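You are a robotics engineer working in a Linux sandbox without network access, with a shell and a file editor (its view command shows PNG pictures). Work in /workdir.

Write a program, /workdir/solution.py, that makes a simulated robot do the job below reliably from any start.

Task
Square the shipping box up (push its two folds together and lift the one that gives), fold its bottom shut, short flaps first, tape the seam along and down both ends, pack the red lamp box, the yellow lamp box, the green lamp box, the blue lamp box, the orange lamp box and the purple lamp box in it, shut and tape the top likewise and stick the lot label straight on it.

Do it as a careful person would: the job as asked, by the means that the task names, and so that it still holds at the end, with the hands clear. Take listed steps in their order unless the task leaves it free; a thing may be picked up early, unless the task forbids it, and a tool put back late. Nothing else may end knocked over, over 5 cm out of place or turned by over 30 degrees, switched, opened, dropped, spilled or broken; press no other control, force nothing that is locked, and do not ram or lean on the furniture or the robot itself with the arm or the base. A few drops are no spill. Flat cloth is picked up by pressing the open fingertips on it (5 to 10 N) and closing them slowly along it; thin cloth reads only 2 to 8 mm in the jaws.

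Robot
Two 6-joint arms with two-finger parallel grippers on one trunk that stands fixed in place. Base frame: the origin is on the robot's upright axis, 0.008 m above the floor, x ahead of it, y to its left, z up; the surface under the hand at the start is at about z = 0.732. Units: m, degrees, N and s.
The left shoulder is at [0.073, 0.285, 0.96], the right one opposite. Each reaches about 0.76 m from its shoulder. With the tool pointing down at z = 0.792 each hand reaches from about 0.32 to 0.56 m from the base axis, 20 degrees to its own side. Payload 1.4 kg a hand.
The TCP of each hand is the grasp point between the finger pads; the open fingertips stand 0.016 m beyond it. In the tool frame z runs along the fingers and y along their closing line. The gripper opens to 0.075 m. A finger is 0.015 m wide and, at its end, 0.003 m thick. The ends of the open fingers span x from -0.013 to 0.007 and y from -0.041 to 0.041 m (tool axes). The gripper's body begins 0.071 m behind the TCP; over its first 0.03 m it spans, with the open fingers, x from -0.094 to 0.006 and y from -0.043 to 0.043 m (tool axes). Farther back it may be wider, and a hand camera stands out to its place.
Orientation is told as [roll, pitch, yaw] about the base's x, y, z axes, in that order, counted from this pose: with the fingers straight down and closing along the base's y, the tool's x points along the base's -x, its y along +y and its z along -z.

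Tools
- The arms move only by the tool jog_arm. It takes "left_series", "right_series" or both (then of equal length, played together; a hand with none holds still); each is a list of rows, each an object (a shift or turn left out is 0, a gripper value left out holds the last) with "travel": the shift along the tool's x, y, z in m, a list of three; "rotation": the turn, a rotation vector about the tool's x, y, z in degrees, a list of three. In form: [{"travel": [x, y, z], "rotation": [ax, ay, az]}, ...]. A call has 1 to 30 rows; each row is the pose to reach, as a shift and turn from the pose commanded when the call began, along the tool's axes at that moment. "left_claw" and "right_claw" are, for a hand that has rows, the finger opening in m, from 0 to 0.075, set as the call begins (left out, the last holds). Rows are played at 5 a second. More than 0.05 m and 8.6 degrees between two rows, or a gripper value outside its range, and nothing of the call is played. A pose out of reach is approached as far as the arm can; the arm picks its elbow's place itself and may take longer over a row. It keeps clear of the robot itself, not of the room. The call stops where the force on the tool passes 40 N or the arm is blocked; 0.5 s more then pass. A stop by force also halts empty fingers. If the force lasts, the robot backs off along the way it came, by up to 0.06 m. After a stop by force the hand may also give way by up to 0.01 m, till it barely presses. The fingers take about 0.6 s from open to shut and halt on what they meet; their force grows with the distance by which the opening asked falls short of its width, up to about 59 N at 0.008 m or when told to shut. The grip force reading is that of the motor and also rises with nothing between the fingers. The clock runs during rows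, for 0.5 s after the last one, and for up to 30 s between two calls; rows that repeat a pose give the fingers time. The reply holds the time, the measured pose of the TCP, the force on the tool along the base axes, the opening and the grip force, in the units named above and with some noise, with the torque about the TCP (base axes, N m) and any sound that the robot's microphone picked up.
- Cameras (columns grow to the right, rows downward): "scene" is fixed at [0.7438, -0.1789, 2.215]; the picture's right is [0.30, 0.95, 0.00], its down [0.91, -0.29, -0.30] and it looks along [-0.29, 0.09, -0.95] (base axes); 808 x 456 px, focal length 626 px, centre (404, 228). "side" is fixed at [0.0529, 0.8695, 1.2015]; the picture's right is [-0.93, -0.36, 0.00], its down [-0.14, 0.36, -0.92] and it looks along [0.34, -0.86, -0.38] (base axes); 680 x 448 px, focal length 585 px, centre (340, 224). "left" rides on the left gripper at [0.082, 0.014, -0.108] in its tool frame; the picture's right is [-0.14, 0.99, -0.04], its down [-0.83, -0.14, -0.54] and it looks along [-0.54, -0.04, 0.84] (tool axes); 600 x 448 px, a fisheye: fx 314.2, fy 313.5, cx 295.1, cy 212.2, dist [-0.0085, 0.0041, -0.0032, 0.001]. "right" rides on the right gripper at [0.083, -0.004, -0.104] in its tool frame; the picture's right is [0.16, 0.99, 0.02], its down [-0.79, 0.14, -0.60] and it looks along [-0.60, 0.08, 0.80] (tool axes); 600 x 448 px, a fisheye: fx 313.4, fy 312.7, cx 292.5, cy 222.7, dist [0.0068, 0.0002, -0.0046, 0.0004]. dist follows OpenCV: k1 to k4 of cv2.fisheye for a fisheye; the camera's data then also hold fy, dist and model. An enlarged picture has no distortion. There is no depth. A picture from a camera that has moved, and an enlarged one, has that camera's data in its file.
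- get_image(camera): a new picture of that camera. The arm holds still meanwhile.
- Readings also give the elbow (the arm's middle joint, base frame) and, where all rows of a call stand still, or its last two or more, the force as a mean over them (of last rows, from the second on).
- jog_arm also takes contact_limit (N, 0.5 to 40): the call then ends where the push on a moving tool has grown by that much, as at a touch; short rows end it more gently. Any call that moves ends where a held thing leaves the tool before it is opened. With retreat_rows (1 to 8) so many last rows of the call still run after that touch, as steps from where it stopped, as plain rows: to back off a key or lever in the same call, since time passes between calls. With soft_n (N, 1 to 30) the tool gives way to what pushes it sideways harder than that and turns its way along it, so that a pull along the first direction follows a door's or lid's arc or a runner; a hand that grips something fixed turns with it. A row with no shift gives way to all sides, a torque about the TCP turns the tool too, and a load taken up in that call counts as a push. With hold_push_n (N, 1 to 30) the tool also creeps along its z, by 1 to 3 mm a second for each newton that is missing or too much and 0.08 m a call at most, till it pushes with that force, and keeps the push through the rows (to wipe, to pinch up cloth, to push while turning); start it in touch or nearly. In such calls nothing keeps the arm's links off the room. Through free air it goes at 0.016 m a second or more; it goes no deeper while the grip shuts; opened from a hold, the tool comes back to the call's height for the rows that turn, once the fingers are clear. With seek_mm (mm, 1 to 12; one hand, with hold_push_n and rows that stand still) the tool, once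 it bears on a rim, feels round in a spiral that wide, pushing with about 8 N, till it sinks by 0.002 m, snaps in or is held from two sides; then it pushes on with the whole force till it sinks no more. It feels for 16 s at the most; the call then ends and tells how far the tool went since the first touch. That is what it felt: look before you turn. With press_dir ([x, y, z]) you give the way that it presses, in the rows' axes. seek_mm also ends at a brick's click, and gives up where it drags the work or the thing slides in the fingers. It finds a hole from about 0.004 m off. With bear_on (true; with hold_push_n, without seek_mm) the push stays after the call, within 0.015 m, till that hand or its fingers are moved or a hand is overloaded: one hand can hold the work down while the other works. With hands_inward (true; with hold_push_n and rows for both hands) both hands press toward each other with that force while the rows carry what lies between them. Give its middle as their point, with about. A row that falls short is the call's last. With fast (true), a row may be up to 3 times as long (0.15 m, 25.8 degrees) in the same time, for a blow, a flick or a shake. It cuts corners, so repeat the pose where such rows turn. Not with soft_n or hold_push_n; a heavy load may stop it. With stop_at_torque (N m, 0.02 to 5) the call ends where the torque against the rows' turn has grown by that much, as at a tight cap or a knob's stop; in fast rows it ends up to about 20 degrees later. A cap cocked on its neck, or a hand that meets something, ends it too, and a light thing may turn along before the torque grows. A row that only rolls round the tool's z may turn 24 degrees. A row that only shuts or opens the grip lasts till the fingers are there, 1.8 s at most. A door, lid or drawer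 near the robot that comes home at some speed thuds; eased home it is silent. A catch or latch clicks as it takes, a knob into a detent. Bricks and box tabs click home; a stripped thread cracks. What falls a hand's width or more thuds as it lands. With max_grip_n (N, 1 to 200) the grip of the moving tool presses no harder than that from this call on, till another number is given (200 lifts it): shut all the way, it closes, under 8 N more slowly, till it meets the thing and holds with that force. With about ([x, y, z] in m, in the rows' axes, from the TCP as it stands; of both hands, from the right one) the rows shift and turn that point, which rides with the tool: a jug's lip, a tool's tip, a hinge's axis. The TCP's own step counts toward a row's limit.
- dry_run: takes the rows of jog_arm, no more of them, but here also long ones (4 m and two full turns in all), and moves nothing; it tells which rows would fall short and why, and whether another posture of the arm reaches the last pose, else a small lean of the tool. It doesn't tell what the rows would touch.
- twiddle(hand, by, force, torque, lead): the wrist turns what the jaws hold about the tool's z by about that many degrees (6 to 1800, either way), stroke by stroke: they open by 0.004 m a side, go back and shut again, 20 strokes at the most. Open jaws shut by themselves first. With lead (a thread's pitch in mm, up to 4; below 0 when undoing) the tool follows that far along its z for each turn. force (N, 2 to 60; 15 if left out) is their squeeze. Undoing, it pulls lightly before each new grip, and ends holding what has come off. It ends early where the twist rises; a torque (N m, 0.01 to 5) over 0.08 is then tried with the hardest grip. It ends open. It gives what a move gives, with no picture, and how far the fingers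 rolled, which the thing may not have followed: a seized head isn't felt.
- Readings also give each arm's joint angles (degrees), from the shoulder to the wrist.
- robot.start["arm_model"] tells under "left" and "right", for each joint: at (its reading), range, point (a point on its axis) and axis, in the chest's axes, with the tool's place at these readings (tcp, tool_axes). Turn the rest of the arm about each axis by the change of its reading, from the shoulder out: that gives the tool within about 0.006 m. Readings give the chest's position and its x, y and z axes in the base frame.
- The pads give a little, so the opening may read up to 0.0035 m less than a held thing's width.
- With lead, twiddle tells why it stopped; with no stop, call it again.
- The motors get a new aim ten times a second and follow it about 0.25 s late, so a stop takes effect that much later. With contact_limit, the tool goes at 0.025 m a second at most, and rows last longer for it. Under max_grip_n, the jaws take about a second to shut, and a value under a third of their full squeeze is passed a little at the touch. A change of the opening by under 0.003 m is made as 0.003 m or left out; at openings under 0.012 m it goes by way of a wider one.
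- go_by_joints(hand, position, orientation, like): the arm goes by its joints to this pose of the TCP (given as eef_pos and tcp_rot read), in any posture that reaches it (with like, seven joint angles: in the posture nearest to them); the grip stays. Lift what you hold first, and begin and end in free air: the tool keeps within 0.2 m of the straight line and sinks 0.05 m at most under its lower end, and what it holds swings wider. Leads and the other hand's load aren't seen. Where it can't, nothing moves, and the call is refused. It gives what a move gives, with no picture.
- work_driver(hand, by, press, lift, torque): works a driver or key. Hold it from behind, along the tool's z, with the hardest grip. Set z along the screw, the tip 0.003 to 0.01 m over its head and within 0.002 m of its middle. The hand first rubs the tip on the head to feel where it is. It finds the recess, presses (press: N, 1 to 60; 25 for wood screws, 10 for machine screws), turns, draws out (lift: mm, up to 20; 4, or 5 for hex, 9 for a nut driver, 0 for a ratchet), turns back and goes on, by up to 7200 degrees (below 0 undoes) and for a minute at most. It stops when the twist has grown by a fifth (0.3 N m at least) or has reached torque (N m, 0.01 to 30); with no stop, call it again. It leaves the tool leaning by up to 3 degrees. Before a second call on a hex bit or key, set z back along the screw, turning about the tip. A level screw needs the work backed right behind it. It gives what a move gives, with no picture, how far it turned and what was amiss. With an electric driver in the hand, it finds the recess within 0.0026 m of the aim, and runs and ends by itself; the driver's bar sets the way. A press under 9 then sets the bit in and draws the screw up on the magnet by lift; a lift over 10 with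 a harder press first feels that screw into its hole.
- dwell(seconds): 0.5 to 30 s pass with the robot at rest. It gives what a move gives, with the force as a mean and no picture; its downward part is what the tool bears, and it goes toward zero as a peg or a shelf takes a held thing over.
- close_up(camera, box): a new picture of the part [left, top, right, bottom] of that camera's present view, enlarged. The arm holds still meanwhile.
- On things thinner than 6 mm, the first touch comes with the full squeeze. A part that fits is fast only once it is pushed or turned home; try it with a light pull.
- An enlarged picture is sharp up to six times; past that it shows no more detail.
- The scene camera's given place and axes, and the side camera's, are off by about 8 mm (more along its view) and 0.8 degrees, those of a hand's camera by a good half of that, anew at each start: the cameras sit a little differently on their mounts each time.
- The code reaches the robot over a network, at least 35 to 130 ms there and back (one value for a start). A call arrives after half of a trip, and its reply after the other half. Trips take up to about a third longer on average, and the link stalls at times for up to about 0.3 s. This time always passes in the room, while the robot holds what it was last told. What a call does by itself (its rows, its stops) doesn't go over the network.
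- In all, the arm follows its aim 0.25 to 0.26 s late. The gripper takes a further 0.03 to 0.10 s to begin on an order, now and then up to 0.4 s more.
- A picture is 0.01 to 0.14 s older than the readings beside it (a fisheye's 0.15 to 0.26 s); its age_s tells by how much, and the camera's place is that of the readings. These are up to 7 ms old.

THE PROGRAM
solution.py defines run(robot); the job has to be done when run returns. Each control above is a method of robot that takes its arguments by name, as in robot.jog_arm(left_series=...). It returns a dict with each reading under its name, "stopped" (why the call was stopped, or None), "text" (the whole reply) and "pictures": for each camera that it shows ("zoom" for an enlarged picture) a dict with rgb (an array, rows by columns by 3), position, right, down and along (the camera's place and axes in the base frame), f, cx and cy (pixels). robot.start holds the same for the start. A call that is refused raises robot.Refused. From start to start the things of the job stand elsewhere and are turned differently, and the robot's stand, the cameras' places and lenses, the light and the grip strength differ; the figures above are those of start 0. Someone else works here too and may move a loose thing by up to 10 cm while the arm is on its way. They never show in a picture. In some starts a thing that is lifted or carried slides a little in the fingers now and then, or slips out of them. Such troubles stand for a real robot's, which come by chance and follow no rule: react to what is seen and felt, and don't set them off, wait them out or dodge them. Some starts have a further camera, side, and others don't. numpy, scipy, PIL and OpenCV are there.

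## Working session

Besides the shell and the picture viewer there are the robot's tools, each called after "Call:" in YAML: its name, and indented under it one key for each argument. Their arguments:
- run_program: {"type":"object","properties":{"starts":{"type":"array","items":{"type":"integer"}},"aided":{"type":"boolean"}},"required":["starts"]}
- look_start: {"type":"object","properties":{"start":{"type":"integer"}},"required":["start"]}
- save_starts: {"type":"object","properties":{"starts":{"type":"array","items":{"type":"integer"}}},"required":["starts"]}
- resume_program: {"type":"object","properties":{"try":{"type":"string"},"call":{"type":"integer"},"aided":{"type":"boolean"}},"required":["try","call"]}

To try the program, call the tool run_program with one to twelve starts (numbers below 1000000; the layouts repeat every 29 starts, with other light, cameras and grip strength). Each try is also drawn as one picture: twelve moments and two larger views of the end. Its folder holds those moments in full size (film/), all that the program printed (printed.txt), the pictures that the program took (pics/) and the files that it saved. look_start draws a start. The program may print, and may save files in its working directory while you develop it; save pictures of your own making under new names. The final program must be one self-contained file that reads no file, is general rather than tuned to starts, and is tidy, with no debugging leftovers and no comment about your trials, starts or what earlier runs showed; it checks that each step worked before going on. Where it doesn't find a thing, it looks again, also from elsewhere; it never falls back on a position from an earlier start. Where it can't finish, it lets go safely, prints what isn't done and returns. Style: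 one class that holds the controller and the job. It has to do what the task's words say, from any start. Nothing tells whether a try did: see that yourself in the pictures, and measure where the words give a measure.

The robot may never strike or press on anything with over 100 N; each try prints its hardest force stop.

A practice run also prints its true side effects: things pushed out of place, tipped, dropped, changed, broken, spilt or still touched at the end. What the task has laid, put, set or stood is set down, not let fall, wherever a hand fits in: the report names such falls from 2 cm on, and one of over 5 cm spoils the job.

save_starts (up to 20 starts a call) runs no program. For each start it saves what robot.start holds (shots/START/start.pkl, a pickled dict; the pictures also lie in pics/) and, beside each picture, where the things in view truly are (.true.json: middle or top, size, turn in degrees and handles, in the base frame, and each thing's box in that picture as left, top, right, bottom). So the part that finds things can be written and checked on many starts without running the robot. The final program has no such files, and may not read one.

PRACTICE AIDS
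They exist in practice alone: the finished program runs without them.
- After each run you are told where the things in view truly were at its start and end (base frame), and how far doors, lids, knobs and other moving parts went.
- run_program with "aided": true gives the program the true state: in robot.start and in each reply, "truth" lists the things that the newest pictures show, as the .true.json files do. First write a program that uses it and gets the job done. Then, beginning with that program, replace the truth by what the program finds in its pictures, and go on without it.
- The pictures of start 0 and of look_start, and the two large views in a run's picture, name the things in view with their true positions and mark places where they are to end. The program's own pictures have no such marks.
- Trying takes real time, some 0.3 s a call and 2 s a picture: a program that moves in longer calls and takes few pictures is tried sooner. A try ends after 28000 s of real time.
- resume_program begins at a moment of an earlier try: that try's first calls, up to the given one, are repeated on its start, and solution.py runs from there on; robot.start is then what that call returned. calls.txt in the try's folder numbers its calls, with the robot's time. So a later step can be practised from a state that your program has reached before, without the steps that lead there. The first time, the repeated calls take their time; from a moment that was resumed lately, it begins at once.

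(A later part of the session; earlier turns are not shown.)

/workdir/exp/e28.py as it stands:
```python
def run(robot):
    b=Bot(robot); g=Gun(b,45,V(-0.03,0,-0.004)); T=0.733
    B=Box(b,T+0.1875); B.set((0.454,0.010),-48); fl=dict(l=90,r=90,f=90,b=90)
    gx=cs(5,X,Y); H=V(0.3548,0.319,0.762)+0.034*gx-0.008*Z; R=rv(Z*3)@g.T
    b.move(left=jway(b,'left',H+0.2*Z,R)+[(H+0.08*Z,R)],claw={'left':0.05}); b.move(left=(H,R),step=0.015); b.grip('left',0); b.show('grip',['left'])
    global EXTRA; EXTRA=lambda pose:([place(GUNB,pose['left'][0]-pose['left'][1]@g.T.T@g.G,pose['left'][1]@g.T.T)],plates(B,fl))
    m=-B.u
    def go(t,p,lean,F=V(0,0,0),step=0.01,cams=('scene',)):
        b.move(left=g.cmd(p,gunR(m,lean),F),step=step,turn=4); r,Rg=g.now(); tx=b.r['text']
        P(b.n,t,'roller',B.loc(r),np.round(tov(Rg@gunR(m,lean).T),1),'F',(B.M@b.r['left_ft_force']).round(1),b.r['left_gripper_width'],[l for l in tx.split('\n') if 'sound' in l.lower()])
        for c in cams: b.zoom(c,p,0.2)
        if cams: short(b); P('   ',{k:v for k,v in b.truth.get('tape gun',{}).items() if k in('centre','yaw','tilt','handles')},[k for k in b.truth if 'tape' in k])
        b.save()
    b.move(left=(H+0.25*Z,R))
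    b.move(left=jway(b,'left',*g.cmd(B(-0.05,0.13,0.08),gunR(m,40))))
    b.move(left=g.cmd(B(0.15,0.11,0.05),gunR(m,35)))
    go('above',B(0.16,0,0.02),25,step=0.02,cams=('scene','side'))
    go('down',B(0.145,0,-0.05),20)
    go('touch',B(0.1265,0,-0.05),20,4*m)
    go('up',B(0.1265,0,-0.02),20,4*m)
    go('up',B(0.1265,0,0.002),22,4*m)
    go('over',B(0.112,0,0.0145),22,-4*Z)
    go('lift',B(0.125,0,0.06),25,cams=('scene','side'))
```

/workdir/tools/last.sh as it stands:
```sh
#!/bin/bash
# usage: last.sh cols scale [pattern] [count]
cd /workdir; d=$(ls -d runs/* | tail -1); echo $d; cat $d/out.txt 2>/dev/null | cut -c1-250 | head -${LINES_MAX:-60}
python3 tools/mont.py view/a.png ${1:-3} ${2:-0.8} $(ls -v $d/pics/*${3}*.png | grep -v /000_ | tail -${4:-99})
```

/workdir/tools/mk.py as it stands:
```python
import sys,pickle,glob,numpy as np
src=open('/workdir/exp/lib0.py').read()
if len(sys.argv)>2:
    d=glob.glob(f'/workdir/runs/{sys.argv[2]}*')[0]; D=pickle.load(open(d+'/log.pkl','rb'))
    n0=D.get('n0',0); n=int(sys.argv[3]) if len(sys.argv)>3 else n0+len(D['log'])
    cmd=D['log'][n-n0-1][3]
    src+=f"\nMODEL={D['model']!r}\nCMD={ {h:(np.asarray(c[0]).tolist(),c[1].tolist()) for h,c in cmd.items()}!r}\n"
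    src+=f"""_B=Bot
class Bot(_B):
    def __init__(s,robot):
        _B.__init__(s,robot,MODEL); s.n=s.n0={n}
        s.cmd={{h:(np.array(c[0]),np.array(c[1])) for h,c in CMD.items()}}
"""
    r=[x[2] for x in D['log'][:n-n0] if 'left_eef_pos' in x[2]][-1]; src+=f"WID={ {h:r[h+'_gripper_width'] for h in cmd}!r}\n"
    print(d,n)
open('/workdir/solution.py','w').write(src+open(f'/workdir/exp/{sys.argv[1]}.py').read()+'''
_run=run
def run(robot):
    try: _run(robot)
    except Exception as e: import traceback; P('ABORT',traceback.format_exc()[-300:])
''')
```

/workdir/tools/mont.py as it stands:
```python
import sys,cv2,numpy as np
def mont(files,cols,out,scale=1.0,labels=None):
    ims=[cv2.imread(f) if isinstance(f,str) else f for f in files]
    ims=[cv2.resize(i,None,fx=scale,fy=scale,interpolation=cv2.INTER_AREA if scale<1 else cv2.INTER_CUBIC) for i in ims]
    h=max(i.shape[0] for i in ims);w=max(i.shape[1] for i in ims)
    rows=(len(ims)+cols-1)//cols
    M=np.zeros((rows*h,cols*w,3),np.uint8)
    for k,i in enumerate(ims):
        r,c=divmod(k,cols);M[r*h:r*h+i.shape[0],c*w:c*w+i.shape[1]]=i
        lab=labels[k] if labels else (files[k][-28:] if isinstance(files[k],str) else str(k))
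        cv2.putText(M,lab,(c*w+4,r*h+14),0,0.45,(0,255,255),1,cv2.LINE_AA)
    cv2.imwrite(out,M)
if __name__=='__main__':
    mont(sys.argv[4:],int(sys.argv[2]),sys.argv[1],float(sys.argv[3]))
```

```bash
cd /workdir && cat exp/lib0.py
```

```text
import numpy as np, cv2, pickle, time
from scipy.optimize import least_squares
from scipy.spatial.transform import Rotation as Rot
np.set_printoptions(precision=4,suppress=True,linewidth=170)
_f=open('out.txt','w') if __name__!='lib0' else None
def P(*a): print(*a,file=_f,flush=True)
DOWN=np.diag([-1.,1,-1])
def rv(v,deg=True): return Rot.from_rotvec(np.asarray(v,float),degrees=deg).as_matrix()
def tov(R): return Rot.from_matrix(R).as_rotvec(degrees=True)
def rpy(r,p,y): return Rot.from_euler('xyz',[r,p,y],degrees=True).as_matrix()@DOWN
def torpy(R): return Rot.from_matrix(R@DOWN).as_euler('xyz',degrees=True)
def unit(v): v=np.asarray(v,float); return v/np.linalg.norm(v)
def V(*a): return np.array(a,float)
def frame(z,y):
    z=unit(z); y=np.asarray(y,float); y=unit(y-z*(y@z)); return np.stack([np.cross(y,z),y,z],1)
def sang(a,b,n): return np.degrees(np.arctan2(np.cross(a,b)@n,a@b-(a@n)*(b@n)))
class Arm:
    def __init__(s,m,chest=(0,0,0.96)):
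        I=[0,1,3,4,5,6]; c=np.array(chest)
        s.q0=np.array(m['at'])[I]; s.rng=np.array(m['range'])[I]
        s.P=np.array(m['point'])[I]+c; s.A=np.array([unit(m['axis'][i]) for i in I])
        s.p0=np.array(m['tcp'])+c
        s.R0=Rot.from_matrix(np.array(m['tool_axes']).T).as_matrix()
        s.W0=s.P[5]+s.A[5]*((s.P[4]-s.P[5])@s.A[5])
        s.w=s.R0.T@(s.W0-s.p0)
        n=s.A[1]; f=lambda v:v-n*(v@n)
        s.l1=np.linalg.norm(f(s.P[2]-s.P[1])); s.l2=np.linalg.norm(f(s.P[3]-s.P[2])); s.l3=np.linalg.norm(f(s.W0-s.P[3]))
        s.e0=np.cross(n,[0,0,1]); s.l0=(s.P[1]-s.P[0])@s.e0
        s.sign=np.array([s.A[0][2],1,1,1,np.sign(s.A[4]@np.cross(n,s.W0-s.P[3])),np.sign(s.A[5]@s.R0[:,2])])
        s.g0=s.geo(s.p0,s.R0)[0]
    def fk(s,q,pts=False):
        R=np.eye(3);t=np.zeros(3);out=[];ax=[]
        for P,A,d in zip(s.P,s.A,np.asarray(q)-s.q0):
            out.append(R@P+t); ax.append(R@A)
            r=rv(A*d); t=R@(P-r@P)+t; R=R@r
        if pts: return R@s.p0+t,R@s.R0,np.array(out),np.array(ax)
        return R@s.p0+t,R@s.R0
    def geo(s,p,R):
        W=p+R@s.w; d=W-s.P[0]; az=np.arctan2(d[1],d[0]); e=V(np.cos(az),np.sin(az),0); n=V(-e[1],e[0],0)
        z=R[:,2]; u=unit(z-n*(z@n)); a5=np.cross(n,u)
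        K=W-s.l3*u; r=(K-s.P[0])@e-s.l0; h=K[2]-s.P[1][2]; D=np.hypot(r,h)
        slack=s.l1+s.l2-D; D=min(D,s.l1+s.l2-1e-6); D=max(D,0.02)
        b=np.arccos(np.clip((s.l1**2+D*D-s.l2**2)/(2*s.l1*D),-1,1)); c=np.arccos(np.clip((s.l2**2+D*D-s.l1**2)/(2*s.l2*D),-1,1))
        el=np.arctan2(h,r); p1=-(el+b); p2=-(el-c); p3=np.arctan2(-u[2],u@e)
        return np.r_[np.degrees([az,p1,p2-p1,p3-p2]),sang(u,z,a5),sang(a5,R[:,0],z)],slack
    def ik(s,p,R):
        g,slack=s.geo(np.asarray(p,float),R)
        mid=s.rng.mean(1); q=(s.q0+s.sign*(g-s.g0)-mid+180)%360-180+mid
        return q,min((q-s.rng[:,0]).min(),(s.rng[:,1]-q).min(),slack*1000)
    def near(s,p,R,m=1.5):
        q,g=s.ik(p,R)
        if g>=m: return p,R
        lo,hi=s.rng[:,0]+m,s.rng[:,1]-m; lo[2]=max(lo[2],24); t=p+0.016*R[:,2]
        def f(q): a,A=s.fk(q); return np.r_[(a+0.016*A[:,2]-t)*1000,0.25*tov(A@R.T)]
        return s.fk(least_squares(f,np.clip(q,lo+.1,hi-.1),bounds=(lo,hi),max_nfev=25).x)
class Bot:
    def __init__(s,robot,model=None):
        s.robot=robot; s.r=robot.start; s.n=0
        s.model=s.r.get('arm_model') or model; s.truth={t['name']:t for t in s.r.get('truth',[])}; s.cams=dict(s.r['pictures'])
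        s.arm={h:Arm(s.model[h]) for h in('left','right')}
        s.log=[]; s.n0=0
        if 'left_eef_pos' in s.r: s.cmd={h:s.pose(h) for h in s.arm}
    def pose(s,h): return np.array(s.r[h+'_eef_pos']),rpy(*s.r[h+'_tcp_rot'])
    def q(s,h): return np.array(s.r[h+'_joint angles'])[[0,1,3,4,5,6]]
    def call(s,name,**k):
        r=getattr(s.robot,name)(**k); s.n+=1
        if 'left_eef_pos' in r: s.r=r
        if 'truth' in r: s.truth={t['name']:t for t in r['truth']}
        s.log.append((name,k,{a:b for a,b in r.items() if a!='pictures'},dict(s.cmd)))
        return r
    def show(s,tag='',hands=('left','right')):
        for h in hands:
            p,R=s.pose(h);c,C=s.cmd[h]
            P(f'[{s.n}] {tag} {h[0]} p',p,'err mm',np.round((p-c)*1000,1),'deg',np.round(tov(R@C.T),1),'F',s.r[h+'_ft_force'],'w',s.r[h+'_gripper_width'],s.r['stopped'] or '')
    def pic(s,cam): return s.call('get_image',camera=cam)['pictures'][cam]
    def zoom(s,cam,X,size,info=None):
        if cam not in s.cams: s.cams[cam]=s.pic(cam)
        p=s.cams[cam]; d=np.asarray(X)-p['position']; z=d@p['along']
        u=p['cx']+p['f']*(d@p['right'])/z; v=p['cy']+p['f']*(d@p['down'])/z; a=p['f']*size/z/2
        W,H=2*p['cx'],2*p['cy']; a=min(a,H/2); b=a*W/H; u=np.clip(u,b,W-b); v=np.clip(v,a,H-a)
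        return s.call('close_up',camera=cam,box=[int(u-b),int(v-a),int(u+b),int(v+a)])['pictures']['zoom']
    def move(s,step=0.03,turn=7,claw={},opt={},raw=False,**ways):
        """ways: hand -> list of (p,R) way poses (equal counts)"""
        ways={h:([w] if isinstance(w,tuple) else list(w)) for h,w in ways.items()}
        rows={h:[] for h in ways}; last={h:s.cmd[h] for h in ways}
        for k in range(len(next(iter(ways.values())))):
            n=1
            for h in ways:
                p,R=ways[h][k]; n=max(n,np.ceil(np.linalg.norm(p-last[h][0])/step-1e-6),np.ceil(np.linalg.norm(tov(R@last[h][1].T))/turn-1e-6))
            for h in ways:
                p,R=ways[h][k]; p=np.asarray(p,float); a,A=last[h]; w=tov(R@A.T)
                rows[h]+=[(a+(p-a)*t,rv(w*t)@A) for t in np.arange(1,n+1)/n]; last[h]=(p,R)
        for h in ([] if raw else rows):
            m=[s.arm[h].ik(*x) for x in rows[h]]; i=np.argmin([x[1] for x in m])
            if m[i][1]<0: P('!! out of reach',h,i,len(m),m[i][0].round(0),round(m[i][1],1))
            rows[h]=[s.arm[h].near(*x) for x in rows[h]]
        for h in rows:
            x=[s.cmd[h]]+rows[h]
            if any(np.linalg.norm(a[0]-c[0])>0.048 or np.linalg.norm(tov(a[1]@c[1].T))>8.4 for a,c in zip(x,x[1:])): return s.move(0.045,8,claw,opt,True,**rows)
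        N=len(next(iter(rows.values())))
        i=-30
        while i+30<N:
            i+=30; k=dict(opt)
            for h in rows:
                a,A=s.cmd[h]
                k[h+'_series']=[{'travel':(A.T@(p-a)).tolist(),'rotation':tov(A.T@R).tolist()} for p,R in rows[h][i:i+30]]
                if h in claw: k[h+'_claw']=claw[h]
                s.cmd[h]=rows[h][i:i+30][-1]
            r=s.call('jog_arm',**k)
            if 'out of reach' in r['text']: P('!!!! SHORT',r['text'][-400:])
            if r['stopped']:
                P('STOP',r['stopped'])
                s.call('dwell',seconds=0.8)
                for h in s.arm: s.cmd[h]=s.pose(h)
                if 'held thing' not in r['stopped']: break
                k=int(r['stopped'].split()[3]); i+=k-1
                return s.move(step,turn,claw,opt,True,**{h:rows[h][i:] for h in rows})
        return r
    def grip(s,h,w,n=3,**opt): return s.move(claw={h:w},opt=opt,**{h:[s.cmd[h]]*n})
    def goj(s,h,p,R):
        q,m=s.arm[h].ik(p,R)
        if m<0: P('!! goj out of reach',h,q,m)
        s.cmd[h]=(np.asarray(p,float),R)
        return s.call('go_by_joints',hand=h,position=list(map(float,p)),orientation=torpy(R).tolist(),like=np.insert(q,2,0).tolist())
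    def save(s): pickle.dump(dict(n0=s.n0,log=s.log,cmd=s.cmd,model=s.model),open('log.pkl','wb'))
    def tr(s,*keys):
        o=[]
        for n,t in s.truth.items():
            if n=='shipping box' or any(k in n for k in keys): o.append(f"{n}: {t.get('centre')} yaw {t.get('yaw')} tilt {t.get('tilt')} {t.get('handles','')}")
            elif 'now' in t: o.append(n[13:].replace(' flap','')+f" {t['now']}")
        P('   truth:','; '.join(o))
    def push(s,h,p,R,F,at=None,M=np.zeros(3)):
        """command that leaves the tool at (p,R) while it exerts F (at the point at)"""
        a=s.arm[h]; m=a.ik(p,R)[1]; q=a.ik(*a.near(p,R))[0]
        if m<0: P('!! push out of reach',h,q.round(0),m)
        p0,R0,Pt,A=a.fk(q,True); at=p if at is None else at
        tau=np.array([A[i]@(np.cross(at-Pt[i],F)+M) for i in range(6)])
        return a.fk(q+np.degrees(tau/KP))
KP=V(80,80,80,10,10,10)
Z=V(0,0,1);X=V(1,0,0);Y=V(0,1,0)
def tip(p,R): return (p-0.016*R[:,2],R)
def project(p,X):
    X=np.asarray(X,float); d=X-p['position']
    x,y,z=d@p['right'],d@p['down'],d@p['along']
    if p.get('model')=='fisheye':
        r=np.hypot(x,y)+1e-12; th=np.arctan2(r,z); k=p['dist']
        td=th*(1+k[0]*th**2+k[1]*th**4+k[2]*th**6+k[3]*th**8)
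        return np.stack([p['cx']+p['f']*td*x/r,p['cy']+p['fy']*td*y/r],-1)
    return np.stack([p['cx']+p['f']*x/z,p['cy']+p['f']*y/z],-1)
def hzoom(b,h,Xs,a=40):
    p=b.pic(h)
    for x in Xs:
        u,v=project(p,x); u=np.clip(u,a*4/3,600-a*4/3); v=np.clip(v,a,448-a)
        b.call('close_up',camera=h,box=[int(u-a*4/3),int(v-a),int(u+a*4/3),int(v+a)])
def tp(b,h): p,R=b.pose(h); return p+0.016*R[:,2]
def cs(t,e1,e2): return np.cos(np.radians(t))*e1+np.sin(np.radians(t))*e2
def short(b):
    t=b.truth; s=t.get('shipping box',{})
    P(f'  [{b.n}]',s.get('centre'),s.get('yaw'),s.get('tilt'),'th',[v['now'] for k,v in t.items() if 'wall' in k][:2],' '.join(k[13]+k.split()[3][0]+'='+str(v['now']) for k,v in sorted(t.items()) if 'flap' in k))
ROLL=V(0.166,-0.030,0); COM=V(0.05,0.01,0)
def gunR(mot,lean):
    gx=-cs(lean,Z,mot); gz=np.cross(Z,mot); return np.stack([gx,np.cross(gz,gx),gz],1)
class Gun:
    def __init__(s,b,beta,G,W=4.0): s.b=b; s.T=rv(Y*-beta)@frame(-Z,Y); s.G=G; s.W=W
    def cmd(s,roller,Rg,F=V(0,0,0)):
        a=s.b.arm['left']; p=roller+Rg@(s.G-ROLL); R=Rg@s.T; q,m=a.ik(p,R)
        if m<0: P('!! gun out of reach',q.round(0),m)
        _,_,Pt,A=a.fk(q,True); c=roller+Rg@(COM-ROLL)
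        tau=np.array([A[i]@(np.cross(roller-Pt[i],F)+np.cross(c-Pt[i],s.W*Z)) for i in range(6)])
        return a.fk(q+np.degrees(tau/KP))
    def now(s):
        p,R=s.b.pose('left'); Rg=R@s.T.T; return p-Rg@(s.G-ROLL),Rg
def seg(a,b,r0,r1=None,n=None):
    a,b=np.asarray(a,float),np.asarray(b,float); r1=r0 if r1 is None else r1
    n=n or int(np.ceil(np.linalg.norm(b-a)/max(0.008,min(r0,r1))))+1
    return np.c_[np.linspace(a,b,n),np.linspace(r0,r1,n)]
def hand_balls(w):
    B=[seg((-.044,0,-.17),(-.044,0,-.10),.031),seg((.088,0,-.113),(.088,0,-.113),.02,n=1),seg((-.02,0,-.125),(.07,0,-.115),.008)]
    for s in(-1,1):
        y=lambda t:s*(w/2+t)
        B+=[seg((.003,y(.0015),.014),(.003,y(.02),-.066),.002),seg((-.006,y(.0015),.014),(-.048,y(.012),-.037),.002),seg((-.048,y(.012),-.037),(-.092,y(.012),-.058),.003),
            seg((.003,y(.0015),.014),(.003,y(.0015),-.066),.002),seg((-.006,y(.0015),.014),(-.048,y(.0015),-.037),.002),
            seg((0,y(.016),-.063),(-.089,y(.016),-.063),.006),seg((-.004,s*.033,-.08),(-.084,s*.033,-.08),.01)]
    B+=[seg((x,-.033,-.08),(x,.033,-.08),.01) for x in(-.004,-.044,-.084)]
    return np.vstack(B)
def place(B,p,R): return np.c_[B[:,:3]@R.T+p,B[:,3]]
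def arm_balls(a,q,w):
    p,R,Pt,A=a.fk(q,True); W=p+R@a.w; n=A[1]
    J=[x-n*((x-W)@n) for x in Pt[1:4]]; f=unit(J[2]-J[1]); up=np.cross(f,n); out=np.cross(unit(W-J[2]),n)
    return np.vstack([seg(J[0],J[1],.045),seg(J[1]+.05*up,J[2],.04,.037),seg(J[2],W,.037),seg(W,W+.055*out,.033),place(hand_balls(w),p,R)])
GUNB=np.vstack([seg((-.115,0,0),(-.01,0,0),.016),seg((.166,-.03,-.018),(.166,-.03,.018),.0125),seg((.154,-.006,-.025),(.154,-.006,.025),.003)]+[seg((.059+.04*np.cos(t),.029+.04*np.sin(t),-.015),(.059+.04*np.cos(t),.029+.04*np.sin(t),.015),.0155) for t in np.arange(16)*np.pi/8])
def gap(A,B): return (np.linalg.norm(A[:,None,:3]-B[None,:,:3],axis=2)-A[:,3,None]-B[None,:,3]).min()
def boxgap(A,c,R,half):
    d=np.abs((A[:,:3]-c)@R)-half; return (np.linalg.norm(np.maximum(d,0),axis=1)+np.minimum(d.max(1),0)-A[:,3]).min()
def jway(b,h,p,R):
    a=b.arm[h]; q0,q1=a.ik(*b.cmd[h])[0],a.ik(p,R)[0]; n=int(np.abs(q1-q0).max()/4)+2
    return [a.fk(q) for q in np.linspace(q0,q1,n)[1:-1]]+[(p,R)]
def reach(b,h,p,R,m=6):
    a=b.arm[h]; best=None
    for d in range(0,60,2):
        W=p+R@a.w-a.P[0]; n=unit(np.cross(W,Z)); x=tip(p,rv(n*d)@R); g=a.ik(*x)[1]
        if g>=m: return x
        if best is None or g>best[0]: best=(g,x)
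    return best[1]
class Box:
    def __init__(s,b,top,sign=1): s.b=b; s.top=top; s.sign=sign
    def look(s,cam='side',size=0.3):
        if s.b.robot.__class__.__name__=='Fake': return
        b=s.b; b.zoom(cam,getattr(s,'c',V(0.41,0.05,s.top)),size); short(b); t=b.truth.get('shipping box inside'); f=b.truth.get('shipping box')
        if f and not t: y=(f['yaw']+145)%180-145; t=dict(yaw=y,top=V(*f['centre'])+0.077*s.sign*cs(y+90,X,Y))
        if t: s.set(t['top'],(t['yaw']+145)%180-145); P('    box',s.c,s.yaw,' tips',s.loc(tp(b,'left')),s.loc(tp(b,'right')),'F',(s.M@b.r['left_ft_force']).round(1),(s.M@b.r['right_ft_force']).round(1)) if 'left_eef_pos' in b.r else 0
        if f and abs(f['tilt']-90)>9: b.save(); raise SystemError('tilted')
    def set(s,c,yaw): s.c=V(c[0],c[1],s.top); s.yaw=yaw; s.u=cs(yaw,X,Y); s.a=np.cross(Z,s.u); s.M=np.array([s.u,s.a,Z])
    def __call__(s,x,y,z): return s.c+V(x,y,z)@s.M
    def loc(s,p): return s.M@(p-s.c)
def ptip(b,h,p,R,F): return b.push(h,*tip(p,R),F,p)
def jac(b,h,q,at):
    _,_,Pt,A=b.arm[h].fk(q,True); return np.cross(A,at-Pt).T
def felt(b,h):
    """force that the tip exerts, from how far it trails its command"""
    q=b.q(h); at=tp(b,h); J=jac(b,h,q,at); c,C=b.cmd[h]; dq=np.radians(b.arm[h].ik(c,C)[0]-b.arm[h].ik(*b.pose(h))[0])
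    return np.linalg.solve(J/KP@J.T,J@dq)
class Servo:
    def __init__(s,b,cap=12): s.b=b; s.F={'left':0*Z,'right':0*Z}; s.cap=cap
    def go(s,step=0.008,turn=5,gain=1,**k):
        b=s.b; b.move(step=step,turn=turn,**{h:ptip(b,h,p,R,s.F[h]) for h,(p,R) in k.items()})
        for h in k:
            F=s.F[h]+gain*(felt(b,h)-s.F[h]); s.F[h]=F*min(1,s.cap/(np.linalg.norm(F)+1e-9))
def plates(B,fl,H=0.1875):
    M=B.M.T; out=[(B(0,0,-H/2-0.002),M,V(.114,.079,H/2))]
    for k,n,d,z,half in(('l',-B.u,.112,-.004,.073),('r',B.u,.112,-.004,.073),('f',-B.a,.077,0,.11),('b',B.a,.077,0,.11)):
        e=cs(fl[k],Z,-n); w=np.cross(Z,n); out.append((B(0,0,z)+d*n+.0375*e,np.stack([e,w,np.cross(e,w)],1),V(.0375,half,.002)))
    return out
class Flap:
    def __init__(s,b,B,h,k,sk,off=0.005,sl=20):
        s.sl=sl
        s.b,s.B,s.h,s.k,s.sk,s.off=b,B,h,k,sk,off
    def geo(s):
        B=s.B; n,d,z,M={'l':(-B.u,.112,-.004,.27),'r':(B.u,.112,-.004,.27),'f':(-B.a,.077,0,.42),'b':(B.a,.077,0,.42)}[s.k]
        C=B(0,0,z)+d*n; w=np.cross(Z,n); w=w*np.sign(w@(C-s.b.arm[s.h].P[0])); return C+s.off*w,n,w,M/0.42
    def ori(s,sl,sk):
        C,n,w,m=s.geo(); N=-cs(sl,Z,n); D=cs(sk,cs(sl,n,-Z),w); R=frame(cs(13,D,N),N)
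        return R if R[:,0]@w<0 else R@rv(Z*180)
    def edge(s,al,F,up=0):
        C,n,w,m=s.geo(); E=C+0.075*cs(al,Z,-n)+up*Z; p=E+0.027*cs(s.sl,n,-Z)+0.003*cs(s.sl,Z,n)
        return s.b.push(s.h,*tip(p,s.ori(s.sl,s.sk)),-F*m*cs(10,Z,n),E)
    def face(s,al,F,sl,up=0,sk=None):
        C,n,w,m=s.geo(); p=C+0.054*cs(al,Z,-n)+0.004*Z+up*Z
        return ptip(s.b,s.h,p,s.ori(sl,s.sk*0.5 if sk is None else sk),-F*m*Z)
```

Call:
resume_program:
  try: "043_start3"
  call: 59
  aided: true

```text
start 3: the program ran to its end; ended at 171 s after 34 calls; force stops 0; side effects: small carton back bottom is still touched; small carton front bottom is still touched; picture: runs/050_start3/film.png
truly, at the start (base frame, m): shipping box middle [0.472, 0.069, 0.735], turned -88.0 degrees; red lamp box middle [0.316, -0.224, 0.777], turned 42.0 degrees; shipping box inside top [0.423, 0.068, 0.811], turned -88.0 degrees; yellow lamp box middle [0.383, -0.257, 0.777], turned -160.0 degrees; green lamp box middle [0.384, -0.418, 0.777], turned -133.0 degrees; blue lamp box middle [0.371, -0.509, 0.777], turned 38.0 degrees; orange lamp box middle [0.493, -0.281, 0.777], turned 177.0 degrees; purple lamp box middle [0.378, -0.332, 0.777], turned -2.0 degrees; lot label middle [0.499, 0.501, 0.808], turned -67.0 degrees; shipping box front bottom flap middle [0.379, 0.066, 0.735], turned to 0.0 degrees (shut 90.0, open 0.0); shipping box back bottom flap middle [0.383, -0.083, 0.744], turned to 0.0 degrees (shut 90.0, open 0.0); shipping box left bottom flap middle [0.382, 0.102, 0.741], turned to 0.0 degrees (shut 90.0, open 0.0); shipping box back wall middle [0.477, -0.081, 0.744], turned to 178.0 degrees (shut 90.0, open 0.0); shipping box left wall middle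 [0.471, 0.104, 0.741], turned to 2.0 degrees (shut 90.0, open 0.0); shipping box back top flap middle [0.57, -0.078, 0.744], turned to 0.0 degrees (shut 90.0, open 0.0); shipping box left top flap middle [0.561, 0.107, 0.741], turned to 0.0 degrees (shut 90.0, open 0.0)
truly, at the end (base frame, m): shipping box middle [0.357, 0.004, 0.864], turned -61.0 degrees; red lamp box middle [0.316, -0.224, 0.777], turned 42.0 degrees; shipping box inside top [0.424, 0.041, 0.914], turned -61.0 degrees; yellow lamp box middle [0.383, -0.257, 0.777], turned -160.0 degrees; green lamp box middle [0.384, -0.418, 0.777], turned -133.0 degrees; blue lamp box middle [0.371, -0.509, 0.777], turned 38.0 degrees; orange lamp box middle [0.493, -0.281, 0.777], turned 177.0 degrees; purple lamp box middle [0.378, -0.332, 0.777], turned -2.0 degrees; lot label middle [0.499, 0.501, 0.808], turned -67.0 degrees; shipping box back bottom flap middle [0.461, 0.055, 0.92], turned to 90.3 degrees (shut 90.0, open 0.0); shipping box front bottom flap middle [0.39, 0.023, 0.922], turned to 86.7 degrees (shut 90.0, open 0.0); shipping box left bottom flap middle [0.388, 0.103, 0.916], turned to 90.0 degrees (shut 90.0, open 0.0); shipping box right bottom flap middle [0.462, -0.025, 0.916], turned to 90.0 degrees (shut 90.0, open 0.0); shipping box back wall middle [0.494, 0.073, 0.864], turned to 92.4 degrees (shut 90.0, open 0.0); shipping box left wall middle [0.371, 0.137, 0.864], turned to 87.6 degrees (shut 90.0, open 0.0); shipping box right wall middle [0.479, -0.059, 0.864], turned to 87.6 degrees (shut 90.0, open 0.0)
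truly, parts that move: shipping box front bottom flap turns from 90 (shut) to 0 (open) degrees: 0 at the start, -8.9 to 90.3 on the way, 86.7 at the end; shipping box back bottom flap turns from 90 (shut) to 0 (open) degrees: 0 at the start, -1.7 to 90.3 on the way, 90.3 at the end; shipping box left bottom flap turns from 90 (shut) to 0 (open) degrees: 0 at the start, 0 to 93 on the way, 90 at the end; shipping box back wall turns from 90 (shut) to 0 (open) degrees: 178 at the start, 89.3 to 178 on the way, 92.4 at the end; shipping box left wall turns from 90 (shut) to 0 (open) degrees: 2 at the start, 2 to 90.7 on the way, 87.6 at the end; shipping box back top flap turns from 90 (shut) to 0 (open) degrees: 0 at the start, 0 to 0 on the way, 0 at the end; shipping box left top flap turns from 90 (shut) to 0 (open) degrees: 0 at the start, 0 to 0.2 on the way, 0.2 at the end; shipping box right bottom flap turns from 90 (shut) to 0 (open) degrees: -0 at the start, -0 to 118.8 on the way, 90 at the end
```

```bash
cd /workdir && tools/last.sh 4 0.5 zoom 11; tail -3 runs/050_start3/calls.txt | cut -c1-200
```

```text
runs/050_start3
  [67] [0.355, 0.011, 0.864] -62.0 90 th [90.6, 90.6] fb=0.0 lb=0.0 rb=-0.0 rt=-0.0
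    box [0.423  0.046  0.9205] -62.0  tips [-0.3051  0.035   0.1651] [ 0.263  -0.2399  0.0128] F [0.8 2.1 3.1] [-0.5  0.3  0.2]
!! push out of reach right [ 48.  61.  25.  86. 125.   9.] -6.044303346848134
  [70] [0.354, 0.012, 0.864] -62.0 90 th [90.1, 89.9] bb=-1.7 fb=0.0 ft=1.5 rb=118.8 rt=-0.0
    box [0.422  0.048  0.9205] -62.0  tips [-0.3028  0.035   0.165 ] [ 0.0686  0.0034 -0.0154] F [-0.4 -0.   1.1] [-1.   7.5  7. ]
  [74] [0.352, 0.014, 0.864] -63.0 90 th [87.4, 92.6] bb=-1.7 fb=0.0 lb=92.7 lt=0.2 rb=104.8
    box [0.42   0.049  0.9205] -63.0  tips [-0.3016  0.031   0.165 ] [-0.0629 -0.0056 -0.    ] F [0.1 1.4 1.6] [-1.8 -0.8  6.5]
  [77] [0.352, 0.014, 0.864] -63.0 90 th [87.4, 92.6] bb=40.1 fb=0.0 lb=93.0 lt=0.2 rb=104.9
    box [0.42   0.049  0.9205] -63.0  tips [-0.0749  0.0474  0.0343] [-0.0626 -0.0056 -0.0004] F [-3.8 -1.8 11.6] [-2.3  1.6  5.5]
  [79] [0.354, 0.009, 0.864] -62.0 90 th [87.4, 92.6] bb=55.8 fb=-8.9 lb=85.7 rb=88.8
    box [0.421  0.046  0.9205] -62.0  tips [-0.0755  0.0342  0.0158] [ 0.0153 -0.0385  0.0999] F [-3.6  1.  12.7] [-0.8 -1.7 -0.4]
  [81] [0.352, 0.002, 0.864] -61.0 90 th [87.5, 92.5] bb=90.0 fb=-1.0 lb=89.7 lt=0.2 rb=89.7
    box [0.42   0.039  0.9205] -61.0  tips [-0.0836  0.0262 -0.0118] [ 0.0087 -0.0345  0.0999] F [ 0.1 -0.7  4.9] [ 0.3 -0.2 -0.8]
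  [85] [0.353, 0.002, 0.864] -61.0 90 th [92.5, 87.5] bb=90.3 fb=-1.0 lb=90.0 rb=90.0
    box [0.42   0.039  0.9205] -61.0  tips [-0.0696  0.0775  0.109 ] [0.0245 0.0277 0.005 ] F [-0.  -2.1 -1.3] [-0.7 -1.5 11. ]
  [88] [0.353, 0.002, 0.864] -61.0 90 th [87.5, 92.5] bb=90.3 fb=90.3 lb=90.0 rb=90.0
    box [0.42   0.039  0.9205] -61.0  tips [-0.0778 -0.0316 -0.0055] [0.0246 0.0282 0.005 ] F [0.4 1.  7.9] [ 0.5 -1.8  9.9]
  [93] [0.357, 0.004, 0.864] -61.0 90 th [92.4, 87.6] bb=90.3 fb=86.7 lb=90.0 rb=90.0
    box [0.424  0.041  0.9205] -61.0  tips [-0.3086  0.0405  0.163 ] [-0.0073  0.021   0.0088] F [ 0.3  0.6 -0.4] [ 1.7  2.1 17.5]
91 168.9 s jog_arm
92 170.9 s jog_arm
93 170.9 s close_up
```

View /workdir/view/a.png

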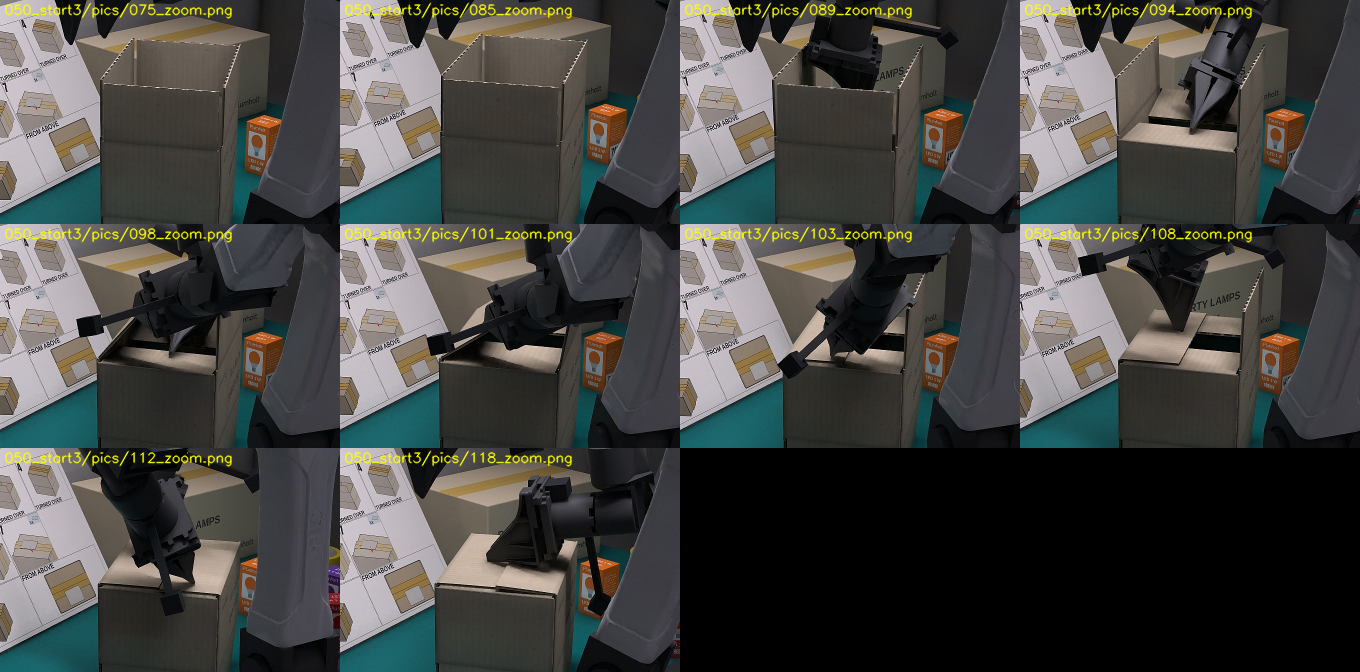

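```bash
cd /workdir && sed -e 's/B.set((0.454,0.010),-48)/B.set((0.424,0.041),-61)/' -e 's/Gun(b,45,/Gun(b,38,/' exp/e28.py > exp/e31.py && python3 tools/mk.py e31 050 93 && KP=1e6 python3 tools/dry.py 3 2>&1 | head -60
```

```text
/workdir/runs/050_start3 93
1 arms 226 lamps 118 margin 12 41 box 999 999 [ -4.   3. 144.  -5.  89.  -1.] [ 54.  29. 134. -28. 113.   5.]
2 arms 226 lamps 118 margin 26 41 box 999 999 [ -4.  22. 149. -30.  89.  -1.] [ 54.  29. 134. -28. 113.   5.]
3 arms 233 lamps 118 margin 26 41 box 999 999 [ -4.  22. 149. -30.  89.  -1.] [ 54.  29. 134. -28. 113.   5.]
4 arms 229 lamps 118 margin 27 41 box 105 -14 [ -4. -12. 115.  39.  89.  -1.] [ 54.  29. 134. -28. 113.   5.]
5 arms 198 lamps 118 margin 1 41 box 73 -14 [  21.  -14.  108.   27.  111. -117.] [ 54.  29. 134. -28. 113.   5.]
6 arms 200 lamps 118 margin 1 41 box 77 -14 [  23.  -13.  105.   30.  113. -117.] [ 54.  29. 134. -28. 113.   5.]
7 arms 174 lamps 118 margin 3 41 box 45 -14 [  42.   30.   60.   41.  129. -110.] [ 54.  29. 134. -28. 113.   5.]
8 arms 71 lamps 118 margin 2 41 box 39 -14 [ 56.  50.  24.  75. 140. -97.] [ 54.  29. 134. -28. 113.   5.]
11 arms 60 lamps 118 margin 5 41 box 18 -14 [ 56.  46.  46.  63. 140. -97.] [ 54.  29. 134. -28. 113.   5.]
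13 arms 54 lamps 118 margin 21 41 box 0 -14 [ 56.  39.  57.  58. 140. -97.] [ 54.  29. 134. -28. 113.   5.]
15 arms 55 lamps 118 margin 21 41 box -0 -14 [ 56.  41.  47.  66. 140. -97.] [ 54.  29. 134. -28. 113.   5.]
17 arms 62 lamps 118 margin 21 41 box 0 -14 [ 56.  39.  46.  67. 140. -97.] [ 54.  29. 134. -28. 113.   5.]
19 arms 64 lamps 118 margin 21 41 box -1 -14 [ 56.  35.  50.  67. 140. -97.] [ 54.  29. 134. -28. 113.   5.]
21 arms 68 lamps 118 margin 3 41 box 10 -14 [ 56.  43.  26.  80. 140. -97.] [ 54.  29. 134. -28. 113.   5.]
```

Call:
resume_program:
  try: "050_start3"
  call: 93
  aided: true

```text
start 3: the program ran to its end; ended at 202 s after 25 calls; force stops 0; side effects: small carton back bottom is still touched; sc gun is still touched; small carton front bottom is still touched; picture: runs/051_start3/film.png
truly, at the start (base frame, m): shipping box middle [0.472, 0.069, 0.735], turned -88.0 degrees; red lamp box middle [0.316, -0.224, 0.777], turned 42.0 degrees; shipping box inside top [0.423, 0.068, 0.811], turned -88.0 degrees; yellow lamp box middle [0.383, -0.257, 0.777], turned -160.0 degrees; green lamp box middle [0.384, -0.418, 0.777], turned -133.0 degrees; blue lamp box middle [0.371, -0.509, 0.777], turned 38.0 degrees; orange lamp box middle [0.493, -0.281, 0.777], turned 177.0 degrees; purple lamp box middle [0.378, -0.332, 0.777], turned -2.0 degrees; lot label middle [0.499, 0.501, 0.808], turned -67.0 degrees; shipping box front bottom flap middle [0.379, 0.066, 0.735], turned to 0.0 degrees (shut 90.0, open 0.0); shipping box back bottom flap middle [0.383, -0.083, 0.744], turned to 0.0 degrees (shut 90.0, open 0.0); shipping box left bottom flap middle [0.382, 0.102, 0.741], turned to 0.0 degrees (shut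 90.0, open 0.0); shipping box back wall middle [0.477, -0.081, 0.744], turned to 178.0 degrees (shut 90.0, open 0.0); shipping box left wall middle [0.471, 0.104, 0.741], turned to 2.0 degrees (shut 90.0, open 0.0); shipping box back top flap middle [0.57, -0.078, 0.744], turned to 0.0 degrees (shut 90.0, open 0.0); shipping box left top flap middle [0.561, 0.107, 0.741], turned to 0.0 degrees (shut 90.0, open 0.0)
truly, at the end (base frame, m): shipping box middle [0.355, 0.006, 0.864], turned -61.0 degrees; red lamp box middle [0.316, -0.224, 0.777], turned 42.0 degrees; shipping box inside top [0.422, 0.044, 0.914], turned -61.0 degrees; yellow lamp box middle [0.383, -0.257, 0.777], turned -160.0 degrees; green lamp box middle [0.384, -0.418, 0.777], turned -133.0 degrees; blue lamp box middle [0.371, -0.509, 0.777], turned 38.0 degrees; orange lamp box middle [0.493, -0.281, 0.777], turned 177.0 degrees; purple lamp box middle [0.378, -0.332, 0.777], turned -2.0 degrees; lot label middle [0.499, 0.501, 0.808], turned -67.0 degrees; shipping box back bottom flap middle [0.459, 0.058, 0.92], turned to 90.3 degrees (shut 90.0, open 0.0); shipping box front bottom flap middle [0.389, 0.025, 0.922], turned to 86.6 degrees (shut 90.0, open 0.0); shipping box left bottom flap middle [0.386, 0.105, 0.916], turned to 90.0 degrees (shut 90.0, open 0.0); shipping box right bottom flap middle [0.461, -0.022, 0.916], turned to 90.0 degrees (shut 90.0, open 0.0); blue tape gun middle [0.474, -0.057, 1.126], turned -50.0 degrees; shipping box back wall middle [0.492, 0.076, 0.864], turned to 92.4 degrees (shut 90.0, open 0.0); shipping box left wall middle [0.369, 0.139, 0.864], turned to 87.6 degrees (shut 90.0, open 0.0)
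truly, parts that move: shipping box front bottom flap turns from 90 (shut) to 0 (open) degrees: 0 at the start, -8.9 to 90.3 on the way, 86.6 at the end; shipping box back bottom flap turns from 90 (shut) to 0 (open) degrees: 0 at the start, -1.7 to 90.3 on the way, 90.3 at the end; shipping box left bottom flap turns from 90 (shut) to 0 (open) degrees: 0 at the start, 0 to 93 on the way, 90 at the end; shipping box back wall turns from 90 (shut) to 0 (open) degrees: 178 at the start, 89.3 to 178 on the way, 92.4 at the end; shipping box left wall turns from 90 (shut) to 0 (open) degrees: 2 at the start, 2 to 90.7 on the way, 87.6 at the end; shipping box back top flap turns from 90 (shut) to 0 (open) degrees: 0 at the start, 0 to 0 on the way, 0 at the end; shipping box left top flap turns from 90 (shut) to 0 (open) degrees: 0 at the start, 0 to 0.2 on the way, 0.2 at the end; shipping box right bottom flap turns from 90 (shut) to 0 (open) degrees: -0 at the start, -0 to 118.8 on the way, 90 at the end
```

```bash
cd /workdir && tools/last.sh 3 0.6 zoom 9
```

```text
runs/051_start3
[96] grip l p [0.3905 0.3238 0.7553] err mm [1.8 1.8 1.3] deg [ 0.2 -0.2 -0.5] F [-1.0, -0.1, 3.2] w 0.0219 
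!! gun out of reach [  22.  -14.  108.   27.  111. -121.] -3.2954102562408423
!! out of reach left 30 31 [  22.  -16.  107.   21.  112. -121.] -2.8
!! gun out of reach [ 56.  55.  14.  81. 140. -97.] -0.31480301972441893
101 above roller [ 0.1541 -0.0031  0.0183] [ 0.5  0.5 -0.8] F [-7.1  0.3 -7.1] 0.0218 []
  [105] [0.357, 0.004, 0.864] -61.0 90 th [92.4, 87.6] bb=90.3 fb=86.7 lb=90.0 rb=90.0
    {} ['blue tape gun']
106 down roller [ 0.1392 -0.0026 -0.0511] [ 0.5  0.8 -0.7] F [ 0.6  0.4 -3.6] 0.0218 []
  [107] [0.357, 0.004, 0.864] -61.0 90 th [92.4, 87.6] bb=90.3 fb=86.7 lb=90.0 rb=90.0
    {} ['blue tape gun']
108 touch roller [ 0.1196  0.0023 -0.0534] [ 1.9  0.6 -1.1] F [13.2  0.7 -2.3] 0.0218 []
  [109] [0.355, 0.006, 0.864] -61.0 90 th [92.4, 87.6] bb=90.3 fb=86.6 lb=90.0 rb=90.0
    {} ['blue tape gun']
110 up roller [ 0.1124  0.0007 -0.0238] [ 2.6  1.2 -1.2] F [11.2 -0.4 -1.8] 0.0218 []
  [111] [0.355, 0.006, 0.864] -61.0 90 th [92.4, 87.6] bb=90.3 fb=86.6 lb=90.0 rb=90.0
    {} ['blue tape gun']
112 up roller [ 0.112  -0.0009 -0.01  ] [ 2.9  1.9 -1.2] F [ 3.7  0.  -5. ] 0.0218 []
  [113] [0.355, 0.006, 0.864] -61.0 90 th [92.4, 87.6] bb=90.3 fb=86.6 lb=90.0 rb=90.0
    {} ['blue tape gun']
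114 over roller [ 0.1106 -0.0189 -0.0154] [ 0.3  4.4 -2.2] F [ 8.8 -1.2 -1.1] 0.0218 []
  [115] [0.355, 0.006, 0.864] -61.0 90 th [92.4, 87.6] bb=90.3 fb=86.6 lb=90.0 rb=90.0
    {} ['blue tape gun']
116 lift roller [ 0.1203 -0.0045  0.0544] [ 0.5  1.  -0.8] F [ 6.4 -1.4 -1.4] 0.0218 []
  [118] [0.355, 0.006, 0.864] -61.0 90 th [92.4, 87.6] bb=90.3 fb=86.6 lb=90.0 rb=90.0
    {} ['blue tape gun']
```

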